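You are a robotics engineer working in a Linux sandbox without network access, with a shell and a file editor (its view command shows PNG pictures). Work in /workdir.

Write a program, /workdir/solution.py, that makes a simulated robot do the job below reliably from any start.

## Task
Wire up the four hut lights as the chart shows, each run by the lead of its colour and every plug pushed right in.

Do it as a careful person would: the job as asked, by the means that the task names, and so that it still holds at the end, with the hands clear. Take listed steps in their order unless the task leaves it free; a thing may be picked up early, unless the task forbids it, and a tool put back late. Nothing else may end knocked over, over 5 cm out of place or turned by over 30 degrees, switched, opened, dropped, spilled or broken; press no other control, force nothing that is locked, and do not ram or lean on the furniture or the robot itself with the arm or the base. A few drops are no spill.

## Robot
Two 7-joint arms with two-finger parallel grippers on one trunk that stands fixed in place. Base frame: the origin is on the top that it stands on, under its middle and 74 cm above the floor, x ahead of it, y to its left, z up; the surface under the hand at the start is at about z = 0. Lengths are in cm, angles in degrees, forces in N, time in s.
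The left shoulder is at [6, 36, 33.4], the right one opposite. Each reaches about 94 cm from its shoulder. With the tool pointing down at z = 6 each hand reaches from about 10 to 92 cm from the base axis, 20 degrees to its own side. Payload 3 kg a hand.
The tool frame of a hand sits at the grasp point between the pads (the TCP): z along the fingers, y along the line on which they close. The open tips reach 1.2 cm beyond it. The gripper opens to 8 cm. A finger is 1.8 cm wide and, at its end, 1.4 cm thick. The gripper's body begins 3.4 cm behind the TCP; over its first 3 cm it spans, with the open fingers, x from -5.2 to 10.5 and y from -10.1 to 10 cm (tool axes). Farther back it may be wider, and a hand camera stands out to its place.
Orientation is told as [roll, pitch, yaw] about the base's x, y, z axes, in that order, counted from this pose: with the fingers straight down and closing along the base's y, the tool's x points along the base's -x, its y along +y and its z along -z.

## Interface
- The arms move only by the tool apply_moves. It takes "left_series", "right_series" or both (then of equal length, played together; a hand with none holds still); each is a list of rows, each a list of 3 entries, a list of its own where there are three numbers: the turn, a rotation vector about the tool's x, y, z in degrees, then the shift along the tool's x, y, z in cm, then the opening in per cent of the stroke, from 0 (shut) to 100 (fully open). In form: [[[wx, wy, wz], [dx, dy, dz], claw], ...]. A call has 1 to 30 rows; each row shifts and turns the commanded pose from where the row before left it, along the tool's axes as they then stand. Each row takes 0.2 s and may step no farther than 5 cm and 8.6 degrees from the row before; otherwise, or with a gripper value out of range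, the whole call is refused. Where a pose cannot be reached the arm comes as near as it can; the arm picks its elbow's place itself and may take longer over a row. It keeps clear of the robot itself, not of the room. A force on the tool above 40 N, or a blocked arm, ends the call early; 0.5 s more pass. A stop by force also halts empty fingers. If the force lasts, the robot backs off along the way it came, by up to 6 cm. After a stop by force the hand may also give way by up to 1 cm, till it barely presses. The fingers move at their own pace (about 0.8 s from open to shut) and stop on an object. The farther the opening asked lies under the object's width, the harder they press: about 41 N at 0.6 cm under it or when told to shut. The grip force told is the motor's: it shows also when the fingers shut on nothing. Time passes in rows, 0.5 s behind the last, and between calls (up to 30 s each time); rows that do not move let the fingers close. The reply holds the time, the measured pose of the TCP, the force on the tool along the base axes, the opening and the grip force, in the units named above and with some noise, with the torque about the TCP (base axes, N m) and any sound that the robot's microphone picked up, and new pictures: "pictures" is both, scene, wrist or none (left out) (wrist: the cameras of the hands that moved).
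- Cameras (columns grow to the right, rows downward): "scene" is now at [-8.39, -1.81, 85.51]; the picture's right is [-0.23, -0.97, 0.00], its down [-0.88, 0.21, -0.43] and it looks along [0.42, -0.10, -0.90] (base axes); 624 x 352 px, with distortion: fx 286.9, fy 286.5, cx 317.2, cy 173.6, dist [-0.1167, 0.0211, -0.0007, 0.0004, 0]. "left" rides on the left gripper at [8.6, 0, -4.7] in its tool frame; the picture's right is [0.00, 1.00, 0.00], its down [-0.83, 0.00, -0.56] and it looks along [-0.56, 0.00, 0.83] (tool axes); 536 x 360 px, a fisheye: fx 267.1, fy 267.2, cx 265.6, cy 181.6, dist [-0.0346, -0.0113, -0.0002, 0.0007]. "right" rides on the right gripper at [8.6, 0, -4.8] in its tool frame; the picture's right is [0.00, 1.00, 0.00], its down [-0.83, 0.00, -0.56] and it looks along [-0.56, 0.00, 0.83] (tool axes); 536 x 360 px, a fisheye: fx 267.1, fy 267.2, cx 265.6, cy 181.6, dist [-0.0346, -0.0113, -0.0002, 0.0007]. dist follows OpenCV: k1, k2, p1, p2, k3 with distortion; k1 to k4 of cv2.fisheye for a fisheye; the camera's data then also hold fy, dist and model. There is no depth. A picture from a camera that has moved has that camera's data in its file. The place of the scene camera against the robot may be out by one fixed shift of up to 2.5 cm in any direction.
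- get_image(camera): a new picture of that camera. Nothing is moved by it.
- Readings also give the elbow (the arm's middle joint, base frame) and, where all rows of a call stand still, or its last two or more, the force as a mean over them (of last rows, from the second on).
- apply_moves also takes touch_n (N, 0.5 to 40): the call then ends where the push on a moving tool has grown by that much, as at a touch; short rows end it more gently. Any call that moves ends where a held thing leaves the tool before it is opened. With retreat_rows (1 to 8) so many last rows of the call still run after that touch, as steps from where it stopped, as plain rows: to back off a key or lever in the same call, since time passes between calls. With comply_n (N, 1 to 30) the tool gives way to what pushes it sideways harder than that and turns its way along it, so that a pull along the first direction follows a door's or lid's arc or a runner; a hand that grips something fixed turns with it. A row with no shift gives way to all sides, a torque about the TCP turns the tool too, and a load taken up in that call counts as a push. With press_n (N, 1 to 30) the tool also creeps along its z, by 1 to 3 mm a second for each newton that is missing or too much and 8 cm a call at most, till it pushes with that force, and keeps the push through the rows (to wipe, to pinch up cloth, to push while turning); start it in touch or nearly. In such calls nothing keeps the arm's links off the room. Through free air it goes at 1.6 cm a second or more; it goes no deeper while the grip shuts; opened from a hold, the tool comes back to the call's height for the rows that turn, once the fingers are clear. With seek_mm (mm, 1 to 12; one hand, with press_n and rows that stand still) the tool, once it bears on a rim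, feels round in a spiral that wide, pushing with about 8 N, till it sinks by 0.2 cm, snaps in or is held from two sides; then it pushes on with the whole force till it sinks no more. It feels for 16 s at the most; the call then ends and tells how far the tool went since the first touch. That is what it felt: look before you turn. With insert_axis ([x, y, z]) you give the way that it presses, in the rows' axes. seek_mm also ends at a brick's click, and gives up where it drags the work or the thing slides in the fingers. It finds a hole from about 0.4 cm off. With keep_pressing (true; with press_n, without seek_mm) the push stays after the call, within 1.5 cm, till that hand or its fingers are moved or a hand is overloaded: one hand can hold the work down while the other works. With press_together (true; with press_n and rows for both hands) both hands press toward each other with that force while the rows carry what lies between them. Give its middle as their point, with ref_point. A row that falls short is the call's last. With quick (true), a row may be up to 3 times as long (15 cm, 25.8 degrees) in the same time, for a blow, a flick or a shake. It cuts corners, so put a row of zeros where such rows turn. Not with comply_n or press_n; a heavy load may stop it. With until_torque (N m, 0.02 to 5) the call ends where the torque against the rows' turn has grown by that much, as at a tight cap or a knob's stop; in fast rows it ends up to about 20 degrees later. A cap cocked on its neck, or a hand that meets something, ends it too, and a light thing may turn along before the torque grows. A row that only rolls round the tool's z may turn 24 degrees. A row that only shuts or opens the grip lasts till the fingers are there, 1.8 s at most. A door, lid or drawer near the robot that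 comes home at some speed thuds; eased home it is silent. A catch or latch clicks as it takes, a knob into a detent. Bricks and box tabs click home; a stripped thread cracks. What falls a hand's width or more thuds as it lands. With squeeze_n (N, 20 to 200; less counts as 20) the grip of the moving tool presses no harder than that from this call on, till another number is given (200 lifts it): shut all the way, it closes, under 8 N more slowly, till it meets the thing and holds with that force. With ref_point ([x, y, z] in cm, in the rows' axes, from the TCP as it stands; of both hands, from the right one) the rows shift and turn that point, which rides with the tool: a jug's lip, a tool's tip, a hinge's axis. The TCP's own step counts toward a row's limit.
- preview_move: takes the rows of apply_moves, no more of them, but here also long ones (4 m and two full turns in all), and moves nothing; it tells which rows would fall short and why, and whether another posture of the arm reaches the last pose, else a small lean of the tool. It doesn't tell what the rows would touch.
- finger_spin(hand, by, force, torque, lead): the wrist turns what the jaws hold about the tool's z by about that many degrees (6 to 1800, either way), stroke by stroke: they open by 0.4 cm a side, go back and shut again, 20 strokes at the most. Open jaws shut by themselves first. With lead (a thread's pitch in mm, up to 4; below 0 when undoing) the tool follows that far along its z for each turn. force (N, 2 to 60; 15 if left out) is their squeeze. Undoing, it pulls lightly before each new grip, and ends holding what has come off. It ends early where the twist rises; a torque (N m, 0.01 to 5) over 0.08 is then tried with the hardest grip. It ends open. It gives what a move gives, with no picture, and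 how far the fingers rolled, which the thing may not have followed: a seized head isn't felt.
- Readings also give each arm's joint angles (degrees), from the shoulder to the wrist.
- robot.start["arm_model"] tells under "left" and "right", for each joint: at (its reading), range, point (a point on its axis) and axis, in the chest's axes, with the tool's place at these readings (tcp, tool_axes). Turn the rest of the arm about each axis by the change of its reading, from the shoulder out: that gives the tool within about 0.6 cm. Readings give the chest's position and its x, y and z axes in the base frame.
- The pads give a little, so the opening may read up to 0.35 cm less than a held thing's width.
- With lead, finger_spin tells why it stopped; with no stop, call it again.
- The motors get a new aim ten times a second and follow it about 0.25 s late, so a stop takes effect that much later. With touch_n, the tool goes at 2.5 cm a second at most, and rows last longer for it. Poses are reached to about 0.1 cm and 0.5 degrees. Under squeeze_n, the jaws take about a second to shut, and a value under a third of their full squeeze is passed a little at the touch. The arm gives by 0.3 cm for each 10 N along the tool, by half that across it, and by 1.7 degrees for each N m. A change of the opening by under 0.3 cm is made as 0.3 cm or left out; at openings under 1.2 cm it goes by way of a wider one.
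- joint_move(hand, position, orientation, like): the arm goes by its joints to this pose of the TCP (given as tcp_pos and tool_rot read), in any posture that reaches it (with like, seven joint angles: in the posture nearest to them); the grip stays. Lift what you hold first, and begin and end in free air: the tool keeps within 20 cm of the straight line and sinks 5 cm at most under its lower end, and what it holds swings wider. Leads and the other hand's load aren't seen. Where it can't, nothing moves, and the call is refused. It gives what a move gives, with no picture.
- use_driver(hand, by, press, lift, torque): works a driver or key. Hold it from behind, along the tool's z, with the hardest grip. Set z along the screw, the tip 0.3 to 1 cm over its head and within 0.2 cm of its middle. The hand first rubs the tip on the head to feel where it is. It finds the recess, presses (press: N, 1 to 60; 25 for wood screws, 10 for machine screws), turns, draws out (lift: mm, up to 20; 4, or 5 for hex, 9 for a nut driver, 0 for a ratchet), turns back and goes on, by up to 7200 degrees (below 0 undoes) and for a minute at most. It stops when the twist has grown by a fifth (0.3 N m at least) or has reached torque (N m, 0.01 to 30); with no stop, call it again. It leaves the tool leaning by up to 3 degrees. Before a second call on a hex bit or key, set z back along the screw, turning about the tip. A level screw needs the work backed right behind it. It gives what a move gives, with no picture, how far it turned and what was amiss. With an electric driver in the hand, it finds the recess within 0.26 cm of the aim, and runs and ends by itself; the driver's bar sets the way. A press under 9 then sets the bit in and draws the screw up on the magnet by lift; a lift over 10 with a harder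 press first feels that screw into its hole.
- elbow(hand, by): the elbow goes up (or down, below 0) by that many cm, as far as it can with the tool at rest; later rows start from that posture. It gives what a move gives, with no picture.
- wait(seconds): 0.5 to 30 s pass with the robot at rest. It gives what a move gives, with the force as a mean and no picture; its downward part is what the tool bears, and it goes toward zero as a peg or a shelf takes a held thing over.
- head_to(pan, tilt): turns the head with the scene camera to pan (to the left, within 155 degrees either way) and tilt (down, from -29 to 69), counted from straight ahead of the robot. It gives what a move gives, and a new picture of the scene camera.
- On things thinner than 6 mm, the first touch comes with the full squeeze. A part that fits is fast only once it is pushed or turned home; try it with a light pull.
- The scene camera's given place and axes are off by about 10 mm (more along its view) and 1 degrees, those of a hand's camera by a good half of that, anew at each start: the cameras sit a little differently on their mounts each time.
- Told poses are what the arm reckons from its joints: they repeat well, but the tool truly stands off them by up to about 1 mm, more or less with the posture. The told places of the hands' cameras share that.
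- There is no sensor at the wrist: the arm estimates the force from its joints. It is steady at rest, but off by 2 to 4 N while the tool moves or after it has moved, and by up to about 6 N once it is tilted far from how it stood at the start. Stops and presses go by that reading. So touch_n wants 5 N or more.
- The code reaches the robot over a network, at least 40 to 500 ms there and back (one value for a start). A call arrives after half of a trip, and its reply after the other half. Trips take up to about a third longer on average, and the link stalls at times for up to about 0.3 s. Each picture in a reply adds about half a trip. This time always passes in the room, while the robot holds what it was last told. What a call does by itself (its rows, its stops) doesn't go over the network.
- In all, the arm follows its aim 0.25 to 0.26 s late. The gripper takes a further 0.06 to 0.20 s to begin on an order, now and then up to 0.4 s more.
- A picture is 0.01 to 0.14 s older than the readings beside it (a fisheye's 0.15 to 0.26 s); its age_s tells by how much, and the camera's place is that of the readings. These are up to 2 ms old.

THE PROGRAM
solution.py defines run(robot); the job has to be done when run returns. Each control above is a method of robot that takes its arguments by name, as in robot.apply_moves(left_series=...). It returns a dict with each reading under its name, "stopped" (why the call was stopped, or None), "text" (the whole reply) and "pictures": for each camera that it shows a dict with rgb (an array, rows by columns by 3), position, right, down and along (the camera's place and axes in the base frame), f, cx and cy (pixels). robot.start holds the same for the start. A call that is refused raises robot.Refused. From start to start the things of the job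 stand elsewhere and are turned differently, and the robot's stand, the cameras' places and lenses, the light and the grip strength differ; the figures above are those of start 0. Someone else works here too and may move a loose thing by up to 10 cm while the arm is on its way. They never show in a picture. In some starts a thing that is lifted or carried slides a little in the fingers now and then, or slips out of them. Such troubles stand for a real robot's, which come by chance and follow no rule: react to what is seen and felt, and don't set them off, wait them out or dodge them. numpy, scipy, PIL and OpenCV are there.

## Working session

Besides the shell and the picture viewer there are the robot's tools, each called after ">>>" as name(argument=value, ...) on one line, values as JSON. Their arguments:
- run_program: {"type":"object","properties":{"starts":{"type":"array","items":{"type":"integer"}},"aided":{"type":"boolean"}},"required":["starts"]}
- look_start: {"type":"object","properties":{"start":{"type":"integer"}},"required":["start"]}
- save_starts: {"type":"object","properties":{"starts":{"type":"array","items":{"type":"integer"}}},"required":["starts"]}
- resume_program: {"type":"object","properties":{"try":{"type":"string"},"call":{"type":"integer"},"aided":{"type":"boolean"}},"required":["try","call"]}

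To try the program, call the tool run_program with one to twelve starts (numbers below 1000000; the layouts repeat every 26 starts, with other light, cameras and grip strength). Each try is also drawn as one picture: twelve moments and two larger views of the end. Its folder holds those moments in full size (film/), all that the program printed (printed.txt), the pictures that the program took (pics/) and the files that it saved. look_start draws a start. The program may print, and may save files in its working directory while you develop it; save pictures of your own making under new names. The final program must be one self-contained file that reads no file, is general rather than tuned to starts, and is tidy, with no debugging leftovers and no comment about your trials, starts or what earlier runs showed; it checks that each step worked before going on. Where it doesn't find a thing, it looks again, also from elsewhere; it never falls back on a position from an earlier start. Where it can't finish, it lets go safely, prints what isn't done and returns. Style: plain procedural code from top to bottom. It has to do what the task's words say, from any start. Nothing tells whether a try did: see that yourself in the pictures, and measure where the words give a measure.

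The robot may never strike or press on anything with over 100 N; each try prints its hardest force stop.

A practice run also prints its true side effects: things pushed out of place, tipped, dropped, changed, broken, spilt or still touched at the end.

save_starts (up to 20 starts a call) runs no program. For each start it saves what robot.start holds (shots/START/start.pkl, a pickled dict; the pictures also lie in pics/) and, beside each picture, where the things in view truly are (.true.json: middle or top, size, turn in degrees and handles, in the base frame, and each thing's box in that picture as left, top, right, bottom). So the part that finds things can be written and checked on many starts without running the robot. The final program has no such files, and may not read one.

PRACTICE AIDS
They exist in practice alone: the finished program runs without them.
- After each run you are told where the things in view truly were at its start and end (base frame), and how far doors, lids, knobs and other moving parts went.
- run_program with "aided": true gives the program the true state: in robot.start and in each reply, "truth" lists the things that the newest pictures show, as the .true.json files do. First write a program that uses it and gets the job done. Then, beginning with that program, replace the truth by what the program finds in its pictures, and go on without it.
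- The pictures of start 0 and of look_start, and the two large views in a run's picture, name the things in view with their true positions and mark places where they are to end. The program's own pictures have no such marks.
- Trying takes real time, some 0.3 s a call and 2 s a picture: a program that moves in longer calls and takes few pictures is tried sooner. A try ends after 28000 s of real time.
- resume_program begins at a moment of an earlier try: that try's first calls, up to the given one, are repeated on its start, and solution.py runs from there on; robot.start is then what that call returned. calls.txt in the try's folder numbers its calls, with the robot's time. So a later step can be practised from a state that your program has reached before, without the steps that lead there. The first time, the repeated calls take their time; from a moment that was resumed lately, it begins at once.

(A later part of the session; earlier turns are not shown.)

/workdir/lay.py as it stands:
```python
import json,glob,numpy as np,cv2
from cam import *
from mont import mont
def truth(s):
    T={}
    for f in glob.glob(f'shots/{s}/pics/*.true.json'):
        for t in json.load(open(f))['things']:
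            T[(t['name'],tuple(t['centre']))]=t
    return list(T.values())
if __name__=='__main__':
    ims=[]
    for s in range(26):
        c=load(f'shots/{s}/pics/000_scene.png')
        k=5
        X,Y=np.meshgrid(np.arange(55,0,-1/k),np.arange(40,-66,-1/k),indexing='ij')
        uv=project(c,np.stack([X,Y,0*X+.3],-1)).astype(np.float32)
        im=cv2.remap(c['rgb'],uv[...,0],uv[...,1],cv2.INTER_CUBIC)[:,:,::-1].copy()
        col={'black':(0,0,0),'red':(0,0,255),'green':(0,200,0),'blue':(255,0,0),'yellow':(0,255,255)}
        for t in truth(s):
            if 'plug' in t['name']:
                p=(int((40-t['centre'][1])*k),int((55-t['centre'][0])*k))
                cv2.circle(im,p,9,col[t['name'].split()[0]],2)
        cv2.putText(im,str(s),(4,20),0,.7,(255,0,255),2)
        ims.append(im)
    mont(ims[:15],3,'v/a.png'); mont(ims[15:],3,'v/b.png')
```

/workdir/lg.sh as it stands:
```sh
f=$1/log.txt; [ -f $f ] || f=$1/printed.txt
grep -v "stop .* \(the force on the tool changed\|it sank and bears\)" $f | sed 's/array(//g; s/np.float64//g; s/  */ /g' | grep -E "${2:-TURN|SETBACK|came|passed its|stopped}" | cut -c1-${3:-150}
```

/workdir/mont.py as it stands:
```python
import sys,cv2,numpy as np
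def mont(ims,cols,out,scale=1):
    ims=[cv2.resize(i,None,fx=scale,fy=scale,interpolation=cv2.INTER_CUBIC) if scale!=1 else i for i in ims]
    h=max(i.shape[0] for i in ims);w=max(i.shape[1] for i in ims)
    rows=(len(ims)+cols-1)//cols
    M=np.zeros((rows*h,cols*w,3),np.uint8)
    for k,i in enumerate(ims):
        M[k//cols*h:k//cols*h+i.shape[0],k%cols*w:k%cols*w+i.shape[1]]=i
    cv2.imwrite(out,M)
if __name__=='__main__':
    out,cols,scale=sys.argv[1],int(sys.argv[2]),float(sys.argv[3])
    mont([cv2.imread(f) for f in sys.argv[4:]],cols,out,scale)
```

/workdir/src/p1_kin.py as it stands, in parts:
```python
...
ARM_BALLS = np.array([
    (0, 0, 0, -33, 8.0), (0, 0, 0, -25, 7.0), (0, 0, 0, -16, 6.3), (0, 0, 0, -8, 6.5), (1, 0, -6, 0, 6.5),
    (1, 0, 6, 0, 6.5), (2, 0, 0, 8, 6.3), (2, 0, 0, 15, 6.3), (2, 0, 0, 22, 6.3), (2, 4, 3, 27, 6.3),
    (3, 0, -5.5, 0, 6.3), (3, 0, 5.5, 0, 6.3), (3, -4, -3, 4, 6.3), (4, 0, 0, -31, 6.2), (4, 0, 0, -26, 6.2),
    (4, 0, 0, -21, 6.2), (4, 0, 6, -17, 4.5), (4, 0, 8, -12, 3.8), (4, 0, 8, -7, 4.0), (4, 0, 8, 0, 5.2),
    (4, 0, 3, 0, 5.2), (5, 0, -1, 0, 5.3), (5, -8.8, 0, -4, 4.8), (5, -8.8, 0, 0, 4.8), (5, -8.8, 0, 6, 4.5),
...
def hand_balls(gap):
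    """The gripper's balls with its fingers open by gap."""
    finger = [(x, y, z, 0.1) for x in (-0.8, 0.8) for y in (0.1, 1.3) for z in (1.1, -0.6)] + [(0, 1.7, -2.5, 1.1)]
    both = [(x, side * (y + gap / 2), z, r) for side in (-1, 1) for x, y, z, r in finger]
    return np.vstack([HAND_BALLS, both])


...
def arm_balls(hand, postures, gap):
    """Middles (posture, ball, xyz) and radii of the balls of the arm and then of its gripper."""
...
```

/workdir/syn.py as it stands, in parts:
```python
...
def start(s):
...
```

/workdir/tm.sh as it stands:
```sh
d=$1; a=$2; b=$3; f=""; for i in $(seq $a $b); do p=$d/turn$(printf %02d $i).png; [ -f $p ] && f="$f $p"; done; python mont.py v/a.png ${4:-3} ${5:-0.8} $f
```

```bash
cd /workdir; sh lg.sh runs/016_start0 "TURN|SETBACK|came|passed its|stopped|refused|seek|no route" 170; sh tm.sh runs/016_start0 0 11 2 0.9
```

```text
70 TURN 0 yellow [33.1 2.3] 98 left tow plug [33.1 2.3] to [46.9 91.6] turn -180 tilt -12 tips 0.33 cost 2.19 cpu 1.8
78 SETBACK it does not lie as it did
98 no route for black left None [26.04 8.76 0.7 ] 89 8
98 TURN 1 black [26. 8.8] 89 left tow plug [26. 8.8] to [33. 85.5] turn -180 tilt 8 tips 0.33 cost 2.97 cpu 3.8
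123 refused left [ -56. 71. 75. 162. -100. 59. 15.] [-67. 69. 88. 162. -74. 71. -1.] [ 2. 5.3 5.5 8.5 6.5 32.3 4.2]
123 refused left [ -56. 71. 75. 162. -100. 59. 15.] [-62. 70. 82. 162. -87. 65. 7.] [ 2.1 5.3 5.9 8.5 6.5 32.3 4.2]
123 refused left [ -56. 71. 75. 162. -100. 59. 15.] [-80. 94. 81. 170. -99. 84. -1.] [ 3.2 5.3 6.1 8.5 1.9 32.3 0.8]
123 refused left [ -56. 71. 75. 162. -100. 59. 15.] [ -68. 82. 78. 166. -100. 72. 7.] [ 3.2 5.3 6.1 8.5 4.3 32.3 2.5]
123 refused left [ -56. 71. 75. 162. -100. 59. 15.] [-67. 49. 97. 170. -88. 59. 15.] [ 3.1 5.3 6.1 8.5 2.3 31.1 1.2]
123 refused left [ -56. 71. 75. 162. -100. 59. 15.] [-62. 60. 86. 166. -94. 59. 15.] [ 3.1 5.3 6.1 8.5 4.3 32.2 2.7]
132 refused left [-60. 82. 86. 158. -67. 91. 6.] [-101. 84. 96. 168. -68. 88. -25.] [ 2.9 8.9 4.4 12.8 3.2 33.3 1.8]
132 refused left [-60. 82. 86. 158. -67. 91. 6.] [-81. 83. 91. 163. -68. 89. -9.] [ 2.9 8.9 4.3 12.8 5.9 33.3 3.8]
163 TURN 2 red [31.6 30.6] 91 left tow plug [31.6 30.6] to [39.9 97.6] turn -180 tilt 8 tips 0.33 cost 3.20 cpu 2.5
174 refused left [-77. 33. 86. 156. -58. 71. -0.] [-100. 60. 85. 162. -84. 63. -20.] [ 3.4 6.7 3.3 19.5 6.5 48.4 4.2]
176 refused left [-88. 45. 85. 159. -70. 65. -11.] [-100. 60. 85. 162. -84. 63. -20.] [ 4.3 6.7 5.6 19.5 6.5 51.9 4.2]
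176 refused left [-88. 45. 85. 159. -70. 65. -11.] [-96. 40. 92. 162. -72. 59. -25.] [ 4.3 6.7 5.6 19.5 6.3 51.4 4.1]
176 refused left [-88. 45. 85. 159. -70. 65. -11.] [-112. 80. 106. 169. -62. 90. -30.] [ 4.3 6.7 5.6 19.5 2.7 50.4 1.3]
176 refused left [-88. 45. 85. 159. -70. 65. -11.] [-100. 63. 96. 164. -66. 78. -21.] [ 4.3 6.7 5.6 19.5 5.4 50.4 3.4]
180 refused left [-110. 75. 112. 167. -58. 90. -24.] [-113. 78. 92. 169. -79. 77. -33.] [ 8.4 11.6 10. 19.5 2.6 50.7 1.4]
180 refused left [-110. 75. 112. 167. -58. 90. -24.] [-112. 76. 102. 168. -69. 84. -28.] [10.4 14.6 10.1 19.5 3.3 50.7 1.8]
180 refused left [-110. 75. 112. 167. -58. 90. -24.] [-116. 65. 111. 167. -64. 89. -18.] [12.7 15.7 11. 19.5 3.5 50.7 2. ]
180 SETBACK the left arm found no way
198 TURN 3 yellow [33.1 2.3] 98 left tow plug [33.1 2.3] to [46.9 91.6] turn -180 tilt -12 tips 0.33 cost 3.50 cpu 2.3
248 TURN 4 blue [36.8 13.1] 60 left tow plug [36.8 13.1] to [22. 78.5] turn -60 tilt 30 tips 0.33 cost 4.00 cpu 1.7
268 SETBACK the fingers did not get it
296 TURN 5 red [31.5 30.6] 90 left tow cord [31.3 25.7] to [39.9 92.6] turn 177 tilt 30 tips -0.05 cost 4.40 cpu 2.8
306 refused left [-72. 26. 86. 163. -49. 85. -21.] [-83. 52. 93. 168. -53. 77. -33.] [ 4.9 6.7 3.1 19.5 1.9 41.8 1.6]
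306 refused left [-72. 26. 86. 163. -49. 85. -21.] [-78. 39. 89. 166. -51. 81. -27.] [ 5.5 6.7 3.1 19.5 1.9 42.5 2.7]
309 refused left [-104. 60. 88. 160. -81. 70. -46.] [-119. 83. 70. 168. -92. 66. -52.] [ 6.3 5.4 8.2 19.5 3.7 56.1 1.9]
309 refused left [-104. 60. 88. 160. -81. 70. -46.] [-112. 72. 79. 164. -86. 68. -49.] [ 8. 6. 8.2 19.5 5.5 56.1 3.5]
309 refused left [-104. 60. 88. 160. -81. 70. -46.] [-118. 77. 101. 169. -66. 82. -56.] [ 8.4 8.6 8.2 19.5 3. 54.9 1.5]
309 refused left [-104. 60. 88. 160. -81. 70. -46.] [-111. 69. 94. 164. -74. 76. -51.] [ 8.4 8.6 8.2 19.5 5.2 56.1 3.3]
311 refused left [-110. 56. 86. 159. -72. 60. -50.] [-127. 75. 72. 162. -77. 52. -57.] [11.8 7. 12.8 19.5 6.5 55.6 4. ]
312 refused left [-118. 63. 79. 161. -73. 54. -54.] [-127. 75. 72. 162. -77. 52. -57.] [13. 7. 16.6 19.5 6.5 55.6 4. ]
312 refused left [-118. 63. 79. 161. -73. 54. -54.] [-129. 84. 92. 169. -61. 76. -54.] [10.9 7.2 14.5 19.5 2.8 55.6 1.5]
312 refused left [-118. 63. 79. 161. -73. 54. -54.] [-124. 74. 85. 165. -67. 65. -54.] [11.7 7.2 14.9 19.5 5. 55.7 3.1]
312 SETBACK the left arm found no way
331 TURN 6 red [31.6 30.6] 91 left tow plug [31.6 30.6] to [39.9 97.6] turn -180 tilt 8 tips 0.33 cost 4.79 cpu 3.1
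344 refused left [-67. 62. 96. 154. -33. 68. -18.] [-103. 55. 91. 169. -69. 45. -39.] [ 3.3 11.2 3.9 18. 2.6 32.7 1.4]
346 refused left [-85. 58. 93. 162. -51. 56. -29.] [-103. 55. 91. 169. -69. 45. -39.] [ 3.3 11.2 4.8 19.5 2.6 42. 1.4]
346 refused left [-85. 58. 93. 162. -51. 56. -29.] [-94. 56. 92. 165. -60. 50. -34.] [ 3.3 11.7 4.8 19.5 4.7 42. 2.8]
348 refused left [-106. 68. 110. 166. -50. 70. -35.] [-115. 52. 93. 169. -76. 50. -35.] [ 6.2 10. 7.2 19.5 2.6 46.5 1.4]
348 refused left [-106. 68. 110. 166. -50. 70. -35.] [-110. 60. 101. 168. -63. 60. -35.] [ 6.2 13.8 7.2 19.5 3.5 46.5 1.9]
349 refused left [-104. 67. 112. 167. -47. 61. -26.] [-107. 58. 108. 169. -55. 43. -19.] [ 5.6 18.9 7.2 19.5 3.3 42.6 1.5]
349 refused left [-104. 67. 112. 167. -47. 61. -26.] [-104. 71. 97. 168. -51. 63. -19.] [ 6.1 15.4 7.5 19.5 3.6 42.6 1.9]
349 refused left [-104. 67. 112. 167. -47. 61. -26.] [-125. 76. 112. 169. -68. 55. -36.] [ 6.1 20.6 8.5 19.5 3.3 42.6 1.5]
350 refused left [-114. 72. 112. 168. -58. 58. -31.] [-125. 76. 112. 169. -68. 55. -36.] [ 6.3 22.5 10. 19.5 3.3 47.9 1.5]
350 SETBACK the left arm found no way
374 TURN 7 blue [38.2 12.5] 62 left tow cord [34.1 5.6] to [22. 70.4] turn -9 tilt 8 tips -0.05 cost 5.14 cpu 2.4
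400 refused left [ 47. -25. -66. 169. -35. 54. 68.] [ 17. -45. -85. 166. -66. 53. 47.] [10. 8.9 11.3 18.9 3.8 51.3 1.4]
401 refused left [ 30. -32. -73. 168. -47. 51. 56.] [ 17. -45. -85. 166. -66. 53. 47.] [19.4 9.7 20.1 18.9 3.8 51.3 1.9]
403 refused left [ 22. -35. -77. 167. -54. 50. 49.] [ 17. -45. -85. 166. -66. 53. 47.] [24.2 9.7 21.4 18.9 3.9 51.3 2.1]
403 refused left [ 22. -35. -77. 167. -54. 50. 49.] [ 33. -25. -104. 163. -70. 28. 47.] [24.2 5.7 21.4 19. 3.9 51.4 2.1]
403 refused left [ 22. -35. -77. 167. -54. 50. 49.] [ 28. -30. -91. 165. -62. 39. 48.] [24.2 7.4 21.4 19. 3.9 51.4 2.1]
428 TURN 8 red [31. 31.5] 78 left tow cord [29.3 21.7] to [40. 87.4] turn -16 tilt 30 tips -0.05 cost 5.21 cpu 4.9
456 refused left [ 87. -18. -39. 168. -59. 69. -202.] [ 31. -10. -51. 169. -129. 34. -193.] [ 3.6 7.9 6.7 15.2 4.4 26. 1.5]
458 refused left [ 56. -13. -42. 168. -93. 50. -198.] [ 31. -10. -51. 169. -129. 34. -193.] [ 3.6 7.9 6.7 19.2 4.4 40.1 1.5]
458 refused left [ 56. -13. -42. 168. -93. 50. -198.] [ 43. -11. -47. 168. -111. 42. -195.] [ 3.6 8.7 6.7 19.5 4.8 40.1 1.6]
458 refused left [ 56. -13. -42. 168. -93. 50. -198.] [ 56. -17. -55. 169. -118. 55. -185.] [ 3.5 9.5 6.7 19.5 3.8 40.1 1.3]
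458 refused left [ 56. -13. -42. 168. -93. 50. -198.] [ 56. -15. -48. 169. -106. 53. -191.] [ 3.5 9.5 6.7 19.5 4.5 40.1 1.5]
458 refused left [ 56. -13. -42. 168. -93. 50. -198.] [ 56. -20. -72. 169. -122. 33. -193.] [ 3.6 8.9 6.7 19.5 2.7 40.1 1.2]
458 refused left [ 56. -13. -42. 168. -93. 50. -198.] [ 56. -17. -57. 169. -108. 42. -195.] [ 3.6 9.5 6.7 19.5 3.8 40.1 1.4]
491 TURN 9 green [19.6 12.3] 103 right tow plug [19.6 12.3] to [27.3 31.5] turn 0 tilt 8 tips 0.33 cost 1.86 cpu 6.7
549 TURN 10 green [ 23. -21.3] -98 left green hut turn 0 tilt 30 tips 0.12 cost 1.66 cpu 1.8
586 seek green hut [-0.18 -0.04 0.08] 1.22 [0.6 1.4 0.5] ['uch: [0.77, 0.01, 0.0]', 'heard: snap']
603 TURN 11 green [26.1 13. ] 91 right 4 turn 0 tilt 12 tips 0.12 cost 1.30 cpu 2.2
635 seek 4 [-0.09 -0.03 0.05] 1.23 [-3.1 0.2 -0.8] ['ch: [0.77, 0.02, 0.06]', 'heard: snap']
655 TURN 12 blue [32.3 24.6] -74 right tow plug [32.3 24.6] to [27.5 -7.5] turn -180 tilt -12 tips 0.33 cost -3.72 cpu 1.2
696 TURN 13 blue [27.5 -7.6] -77 left tow plug [27.5 -7.6] to [ 27.6 -25.5] turn 0 tilt 8 tips 0.33 cost 2.26 cpu 0.9
745 TURN 14 blue [ 27.3 -25.5] -81 left blue hut turn 0 tilt 30 tips 0.12 cost 2.27 cpu 0.9
775 seek blue hut [-0.24 0.01 0.06] 1.25 [0.9 1.4 1.8] ['uch: [0.8, 0.02, 0.02]', 'heard: snap']
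793 no route for blue left 2 [25.82 2.6 0.7 ] 82 12
793 TURN 15 blue [25.9 2.9] 82 right 2 turn 0 tilt 12 tips 0.12 cost 0.92 cpu 1.6
824 seek 2 [-0.07 -0.03 0.06] 1.23 [-0.9 2.1 -1.9] ['ch: [0.76, 0.01, 0.08]', 'heard: snap']
845 TURN 16 black [35.7 33. ] -87 right tow plug [35.7 33. ] to [25.4 -1.5] turn 0 tilt 8 tips 0.33 cost -3.48 cpu 0.9
900 TURN 17 yellow [40.6 39.3] -98 left tow plug [40.6 39.3] to [21.4 4.5] turn 0 tilt 30 tips 0.33 cost -0.35 cpu 1.6
909 refused right [ 18. -33. 16. 102. 2. 65. 23.] [ 0. -60. 0. 110. 0. 60. 0.] [ 3.4 72.7 6.9 16.5 30.2 33.3 15. ]
930 refused left [-107. 53. 82. 160. -39. 51. -73.] [-102. 75. 83. 169. -73. 49. -41.] [ 3.3 8.9 6. 19.5 2.8 45.8 1.5]
930 refused left [-107. 53. 82. 160. -39. 51. -73.] [-104. 64. 83. 164. -56. 50. -57.] [ 3.3 8.9 6.5 19.5 5.3 52.1 3.3]
933 refused left [-100. 73. 88. 162. -50. 68. -42.] [-96. 92. 85. 165. -67. 79. -25.] [ 2.3 12.7 5.9 19.5 4.9 43.2 2.1]
933 refused left [-100. 73. 88. 162. -50. 68. -42.] [-98. 82. 87. 164. -58. 74. -33.] [ 2.3 12.7 5.9 19.5 5.7 45.7 3.6]
935 refused left [-83. 66. 96. 162. -54. 73. -18.] [-73. 55. 84. 166. -82. 41. -9.] [ 2.3 9.6 6.5 15.8 4.4 38.1 2.7]
935 refused left [-83. 66. 96. 162. -54. 73. -18.] [-78. 60. 90. 164. -68. 57. -14.] [ 2.4 10.5 6.5 18.5 5.5 39.8 3.5]
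935 refused left [-83. 66. 96. 162. -54. 73. -18.] [-67. 54. 93. 165. -59. 70. -1.] [ 3.1 9.1 6.7 13.9 4.9 34.2 3. ]
937 refused left [-72. 73. 92. 157. -53. 79. -10.] [-74. 80. 89. 163. -74. 65. -9.] [ 3.1 12.4 3.5 16.6 6.1 35.4 4. ]
937 SETBACK the left arm found no way
963 no route for red left None [32.38 54.68 0. ] 270 30
963 TURN 18 red [32.8 63.9] 0 left tow cord [32.3 56.9] to [17.5 -7.6] turn -84 tilt -12 tips -0.05 cost -2.61 cpu 6.5
991 refused left [ 49. -49. -102. 162. -98. 54. -53.] [ 74. -37. -84. 163. -47. 71. -49.] [11.1 4.8 8.8 19.5 6. 54. 3.7]
991 refused left [ 49. -49. -102. 162. -98. 54. -53.] [ 61. -43. -93. 162. -73. 62. -51.] [18.1 4.8 17.3 19.5 6.2 54. 4.1]
991 refused left [ 49. -49. -102. 162. -98. 54. -53.] [ 55. -46. -98. 162. -85. 58. -52.] [22.2 4.8 21.3 19.5 6.5 54. 4.2]
991 refused left [ 49. -49. -102. 162. -98. 54. -53.] [ 45. -38. -82. 164. -63. 57. -65.] [21.7 4.8 19.6 19.5 5.3 53. 3.3]
991 refused left [ 49. -49. -102. 162. -98. 54. -53.] [ 47. -43. -92. 163. -80. 55. -59.] [24.3 4.8 21.9 19.5 5.9 53.5 3.8]
991 refused left [ 49. -49. -102. 162. -98. 54. -53.] [ 49. -65. -88. 162. -77. 82. -57.] [21.7 4.8 19.6 19.5 6.2 54. 4. ]
991 refused left [ 49. -49. -102. 162. -98. 54. -53.] [ 49. -57. -95. 162. -88. 68. -55.] [23.7 4.8 22.5 19.5 6.4 54. 4.2]
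991 refused left [ 49. -49. -102. 162. -98. 54. -53.] [ 47. -29. -73. 169. -79. 58. -41.] [19.5 4.8 16. 19.5 3. 52.5 1.5]
991 refused left [ 49. -49. -102. 162. -98. 54. -53.] [ 48. -39. -88. 165. -89. 56. -47.] [23. 4.8 21. 19.5 4.7 53.3 2.9]
991 refused left [ 49. -49. -102. 162. -98. 54. -53.] [ 60. -24. -98. 164. -62. 42. -65.] [21.2 4.8 20.3 19.5 5.6 52.4 3.5]
991 refused left [ 49. -49. -102. 162. -98. 54. -53.] [ 54. -36. -100. 163. -80. 48. -59.] [23.3 4.8 22.6 19.5 6.2 53.4 4. ]
991 SETBACK the left arm found no way
1018 TURN 19 red [32. 63.9] 0 left tow cord [31.9 59.4] to [39.9 93.1] turn 90 tilt 8 tips -0.05 cost 4.79 cpu 1.8
1066 TURN 20 black [26.8 17.7] -88 right tow plug [26.8 17.7] to [ 27.5 -10.5] turn 0 tilt 8 tips 0.33 cost -2.83 cpu 1.2
1124 TURN 21 red [29.3 37.4] -113 left tow cord [32.3 46.3] to [21.4 4.5] turn 15 tilt 30 tips -0.05 cost 0.68 cpu 4.2
1158 refused left [-128. 61. 83. 163. -46. 65. -82.] [-124. 79. 71. 168. -57. 68. -65.] [ 5. 7.2 9.3 19.5 3.6 53.5 1.8]
1158 refused left [-128. 61. 83. 163. -46. 65. -82.] [-126. 70. 77. 165. -52. 66. -73.] [ 9.9 7.8 13.7 19.5 4.8 54.9 2.8]
1161 refused left [-102. 64. 79. 161. -42. 71. -50.] [-105. 71. 79. 171. -63. 61. -41.] [ 2.2 6.9 4.4 19.5 1.5 46.5 0.5]
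1163 refused left [-95. 60. 88. 161. -31. 73. -41.] [-83. 47. 92. 168. -46. 53. -25.] [ 1.8 8.9 3.7 18.3 3.3 41.2 1.8]
1164 refused left [-89. 54. 90. 164. -39. 63. -34.] [-83. 47. 92. 168. -46. 53. -25.] [ 1.8 8.9 3.7 18.3 3.3 41.2 1.8]
1164 refused left [-89. 54. 90. 164. -39. 63. -34.] [-87. 88. 70. 166. -63. 73. -17.] [ 1.8 6.7 2.5 14.2 4.9 38.6 2.8]
1164 refused left [-89. 54. 90. 164. -39. 63. -34.] [-88. 71. 80. 165. -51. 68. -25.] [ 1.8 8.1 2.5 19.3 5. 41.9 3. ]
1167 refused left [-73. 68. 96. 161. -52. 81. -2.] [-67. 84. 86. 163. -77. 85. 7.] [ 4.5 9.2 5.5 12.3 5.7 34. 3.7]
1168 refused left [-70. 76. 91. 162. -65. 83. 3.] [-67. 84. 86. 163. -77. 85. 7.] [ 4.5 9.2 5.7 12.3 5.7 34. 3.7]
1168 SETBACK the left arm found no way
1197 TURN 22 black [ 27.5 -10.2] -90 left IN turn 0 tilt 12 tips 0.12 cost 0.47 cpu 1.7
1225 seek IN [-0.04 -0.05 0.04] 1.22 [-2.2 0.8 0.5] ['h: [0.76, -0.01, 0.02]', 'heard: snap']
1246 TURN 23 black [30.1 41.6] 84 right cells turn 0 tilt 30 tips 0.33 cost 2.24 cpu 1.4
1287 seek cells [ 0.18 -0.02 0.04] 1.22 [ 0.4 0.1 -1.5] ['h: [0.96, -0.02, 0.06]', 'heard: snap']
1310 TURN 24 yellow [42.1 42.4] 5 left tow plug [42.1 42.4] to [25.4 7.5] turn -180 tilt 8 tips 0.33 cost -0.56 cpu 1.2
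1319 refused right [ 22. -27. 18. 98. 2. 68. 26.] [ 0. -60. 0. 110. 0. 60. 0.] [ 3.2 72. 6. 16.1 30.2 30.5 15. ]
1369 TURN 25 yellow [25.4 7.1] 0 right 1 turn 0 tilt 12 tips 0.33 cost 0.84 cpu 1.3
1406 seek 1 [-0.05 -0.01 0.07] 1.22 [-0.7 2.1 0.5] ['ch: [0.83, 0.03, 0.09]', 'heard: snap']
1426 TURN 26 yellow [35.4 35.8] 79 right yellow hut turn -40 tilt 30 tips 0.12 cost 1.84 cpu 0.9
1453 seek yellow hut [-0.24 -0.04 0.02] 1.22 [-1.2 1.3 1. ] ['ch: [0.75, 0.03, 0.13]', 'heard: snap']
1475 TURN 27 red [28.8 38. ] -101 left 3 turn 0 tilt 12 tips 0.12 cost 0.86 cpu 1.7
1484 refused right [ 22. -28. 17. 99. 2. 68. 27.] [ 0. -60. 0. 110. 0. 60. 0.] [ 3. 72. 5.9 16.5 30.2 31.9 15. ]
1518 seek 3 [ 0.09 -0.04 0.1 ] 1.23 [-0.5 -0.3 0.2] ['uch: [0.73, 0.0, 0.02]', 'heard: snap']
1537 TURN 28 red [27.6 26.3] 52 left red hut turn 20 tilt 30 tips 0.12 cost 1.50 cpu 1.3
1544 refused left [ -1. -12. 31. 169. -43. 50. -129.] [ 0. -12. 45. 169. -48. 45. -151.] [ 2.1 8.8 6.6 16. 5. 28.4 1.5]
1546 refused left [ -5. -8. 23. 169. -42. 59. -153.] [ -11. -5. 47. 169. -50. 47. -175.] [ 2.4 6.8 5.8 18.4 4.8 32.8 1.5]
1547 refused left [ -5. -6. 32. 169. -47. 53. -163.] [ -11. -5. 47. 169. -50. 47. -175.] [ 2.4 6.8 5.8 18.4 4.8 32.8 1.5]
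1549 refused left [ 20. -20. 31. 169. -39. 58. -199.] [ -17. 2. 57. 170. -58. 36. -193.] [ 2.4 4.5 6.1 15.1 3.5 26.4 1.1]
1549 refused left [ 20. -20. 31. 169. -39. 58. -199.] [ 2. -9. 44. 169. -48. 47. -196.] [ 2.8 7.5 7.2 16.7 4.8 26.4 1.3]
1551 refused left [ 22. -10. 54. 166. -36. 54. -192.] [ -2. 0. 68. 165. -50. 40. -192.] [10.4 6.3 14.3 2.9 5.2 17.3 2.6]
1552 refused left [ 12. -4. 58. 166. -44. 48. -191.] [ -2. 0. 68. 165. -50. 40. -192.] [10.4 6.3 14.3 4.2 5.2 18.4 2.8]
1554 refused left [ 3. -8. 56. 167. -29. 40. -202.] [ -15. -4. 60. 169. -48. 24. -204.] [ 4. 6.1 8.2 10.6 3.5 22.6 1.2]
1554 refused left [ 3. -8. 56. 167. -29. 40. -202.] [ -6. -6. 58. 168. -39. 32. -203.] [ 4.7 6.9 8.9 10.6 4.4 22.6 1.7]
1554 SETBACK the left arm found no way
1574 TURN 29 red [27.6 26.2] 50 right red hut turn 0 tilt 30 tips 0.12 cost 2.57 cpu 0.9
1606 seek red hut [ 0.14 -0.04 -0. ] 1.22 [-1.5 1.5 0.6] ['ch: [0.77, 0.0, -0.02]', 'heard: snap']
```

View /workdir/v/a.png

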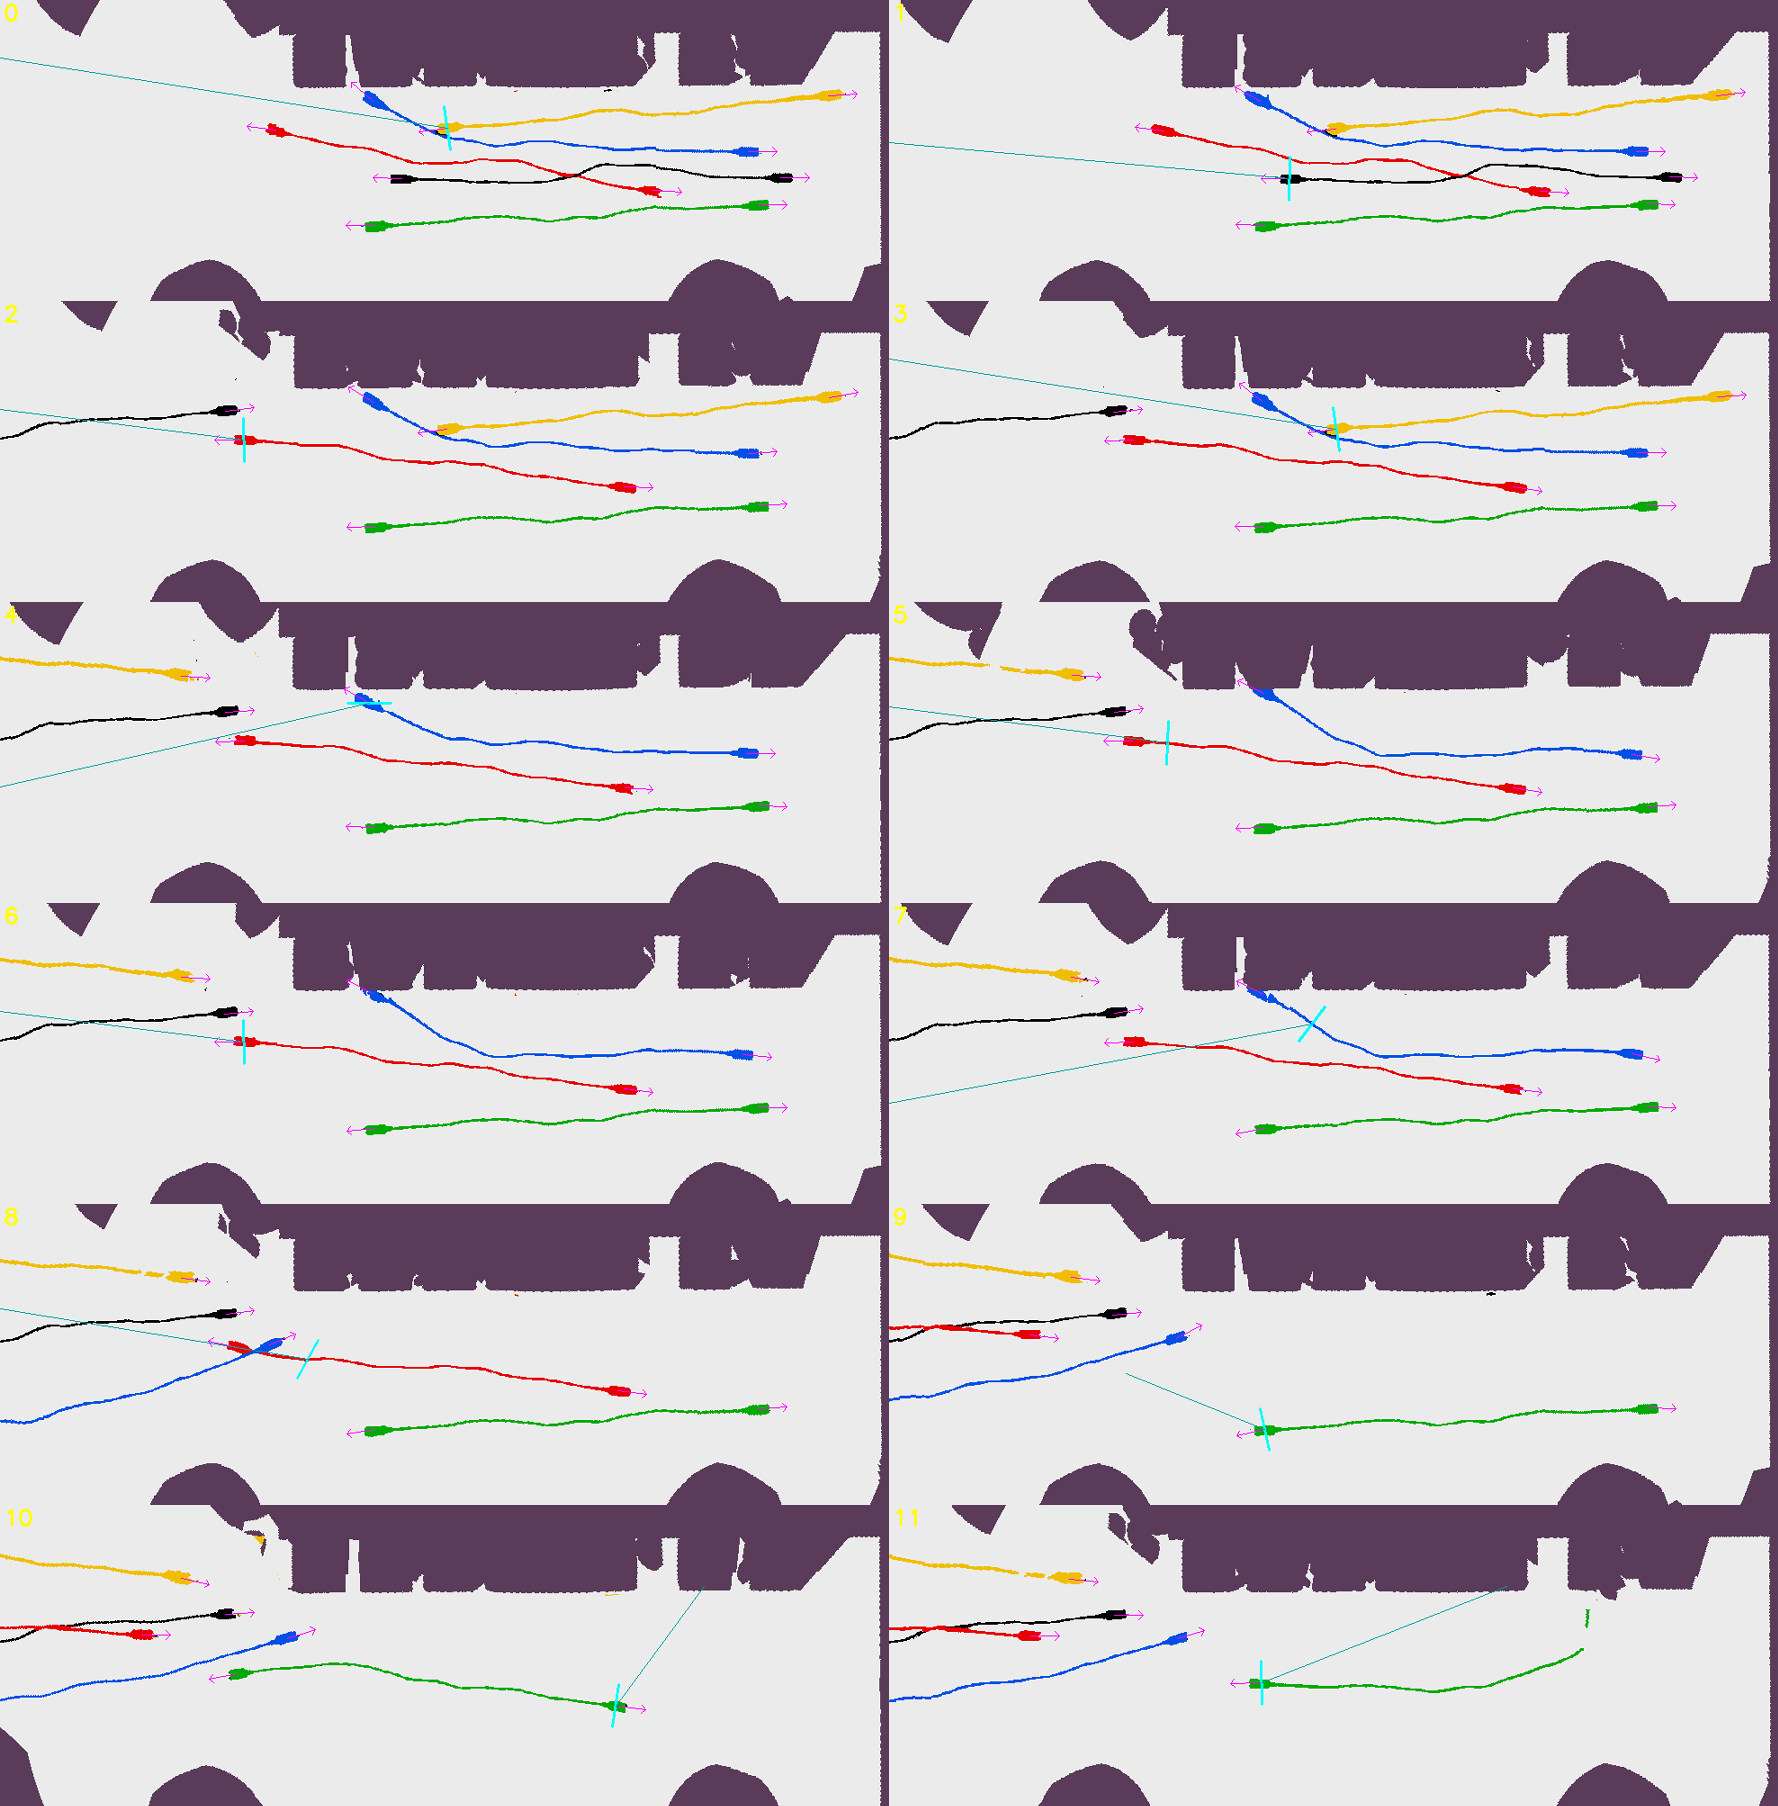

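```bash
cd /workdir; grep -n -i "refus" runs/016_start0/calls.txt | head -3 | cut -c1-600; sed -n 100,103p runs/016_start0/calls.txt | cut -c1-500; grep -c . runs/016_start0/calls.txt; grep -h "hover fit" runs/016_start0/log.txt | head -30; ls runs/016_start0 | head -20 | tr '\n' ' '
```

```text
100 155.5 s wait
101 155.6 s get_image
102 158.1 s joint_move
103 159.2 s wait
976
78 hover fit [ 0.26 -0.41 -1.03] 0 0.95
114 hover fit [ 0.18 -0.03 -0.19] 1 0.98
208 hover fit [ 0.17 -0.25 -0.65] 0 0.95
262 hover fit [-0.09 -0.19  0.19] 0 0.91
515 hover fit [0.04 0.04 0.11] -6 0.97
566 hover fit [ 0.03 -0.05 -0.01] 0 0.65
616 hover fit [0.02 0.03 0.08] 0 0.95
662 hover fit [-0.01  0.01 -0.06] 0 0.93
710 hover fit [0.09 0.01 0.  ] -1 0.95
753 hover fit [0.1  0.09 0.14] -3 0.73
806 hover fit [-0.02  0.04  0.08] 0 0.97
858 hover fit [-0.08  0.05  0.05] -1 0.97
919 hover fit [ 0.1  -0.1  -0.09] -1 0.82
1086 hover fit [ 0.02 -0.02  0.12] 0 0.93
1207 hover fit [ 0.13 -0.21  0.01] -2 0.85
1267 hover fit [ 0.03  0.02 -0.03] 1 0.9
1329 hover fit [-0.   -0.01 -0.01] -1 0.98
1389 hover fit [0.07 0.09 0.17] 0 0.95
1433 hover fit [ 0.04  0.06 -0.12] 0 0.95
1495 hover fit [ 0.09 -0.07 -0.34] 6 0.95
1589 hover fit [-0.01  0.04  0.01] -1 0.97
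calls.txt d000_hover.pkl d001_hover.pkl d002_hover.pkl d003_hover.pkl d004_hover.pkl d005_hover.pkl d006_hover.pkl d007_hover.pkl d008_hover.pkl d009_hover.pkl d010_hover.pkl d011_hover.pkl d012_hover.pkl d013_hover.pkl d014_hover.pkl d015_hover.pkl d016_hover.pkl d017_hover.pkl d018_hover.pkl 
```

```bash
cd /workdir; cat > rf.py <<'E'
import re,glob
from syn import *
start(0)
bad,good=[],[]
for f in glob.glob('runs/01[3-9]*/log.txt')+glob.glob('runs/01[3-5]*/printed.txt')+glob.glob('runs/0[2-9]*/log.txt'):
    for l in open(f):
        m=re.search(r'refused (\w+) \[(.*?)\] \[(.*?)\]',l)
        if m:
            a,b=[np.array(x.split(),float) for x in m.groups()[1:]]
            if b[3]>150:
                good.append((m[1],a))
                if np.linalg.norm(a-b)<40: bad.append((m[1],b))
def pair(h,q):
    m,r=arm_balls(h,q,1.4);m=m[0]
    return np.linalg.norm(m[:,None]-m,axis=-1)-r[:,None]-r
good=list({(h,tuple(q)) for h,q in good});bad=list({(h,tuple(q)) for h,q in bad})
B=np.array([pair(h,np.array(q)) for h,q in bad]);Gd=np.array([pair(h,np.array(q)) for h,q in good])
print(len(B),len(Gd))
sc=(B<Gd.min(0)).mean(0)
sc=np.triu(sc)
n=len(ARM_BALLS)
for k in np.argsort(-sc.ravel())[:14]:
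    i,j=np.unravel_index(k,sc.shape);print(i,j,ARM_BALLS[i] if i<n else 'hand',ARM_BALLS[j] if j<n else hand_balls(1.4)[j-n],sc[i,j].round(2),Gd[:,i,j].min().round(1),np.percentile(B[:,i,j],[10,50,90]).round(1))
if __name__=='__main__':
  for name,S in(('bad',bad),('good',good)):
    print(name)
    for h,q in sorted(S,key=lambda x:x[1][4]):
        P=pair(h,np.array(q))
        print(h[0],np.array(q).astype(int),'fore-base %.1f fore-sh %.1f wrist-base %.1f wrist-sh %.1f hand-base %.1f hand-fore %.1f fore-upper %.1f'%(P[16:21,:4].min(),P[16:21,4:6].min(),P[21:27,:4].min(),P[21:27,4:6].min(),P[27:,:6].min(),P[25:,15:21].min(),P[16:21,6:9].min()))
E
python rf.py
```

```text
Traceback (most recent call last):
  File "/workdir/rf.py", line 9, in <module>
    a,b=[np.array(x.split(),float) for x in m.groups()[1:]]
         ~~~~~~~~^^^^^^^^^^^^^^^^^
ValueError: could not convert string to float: '[12.7'
```

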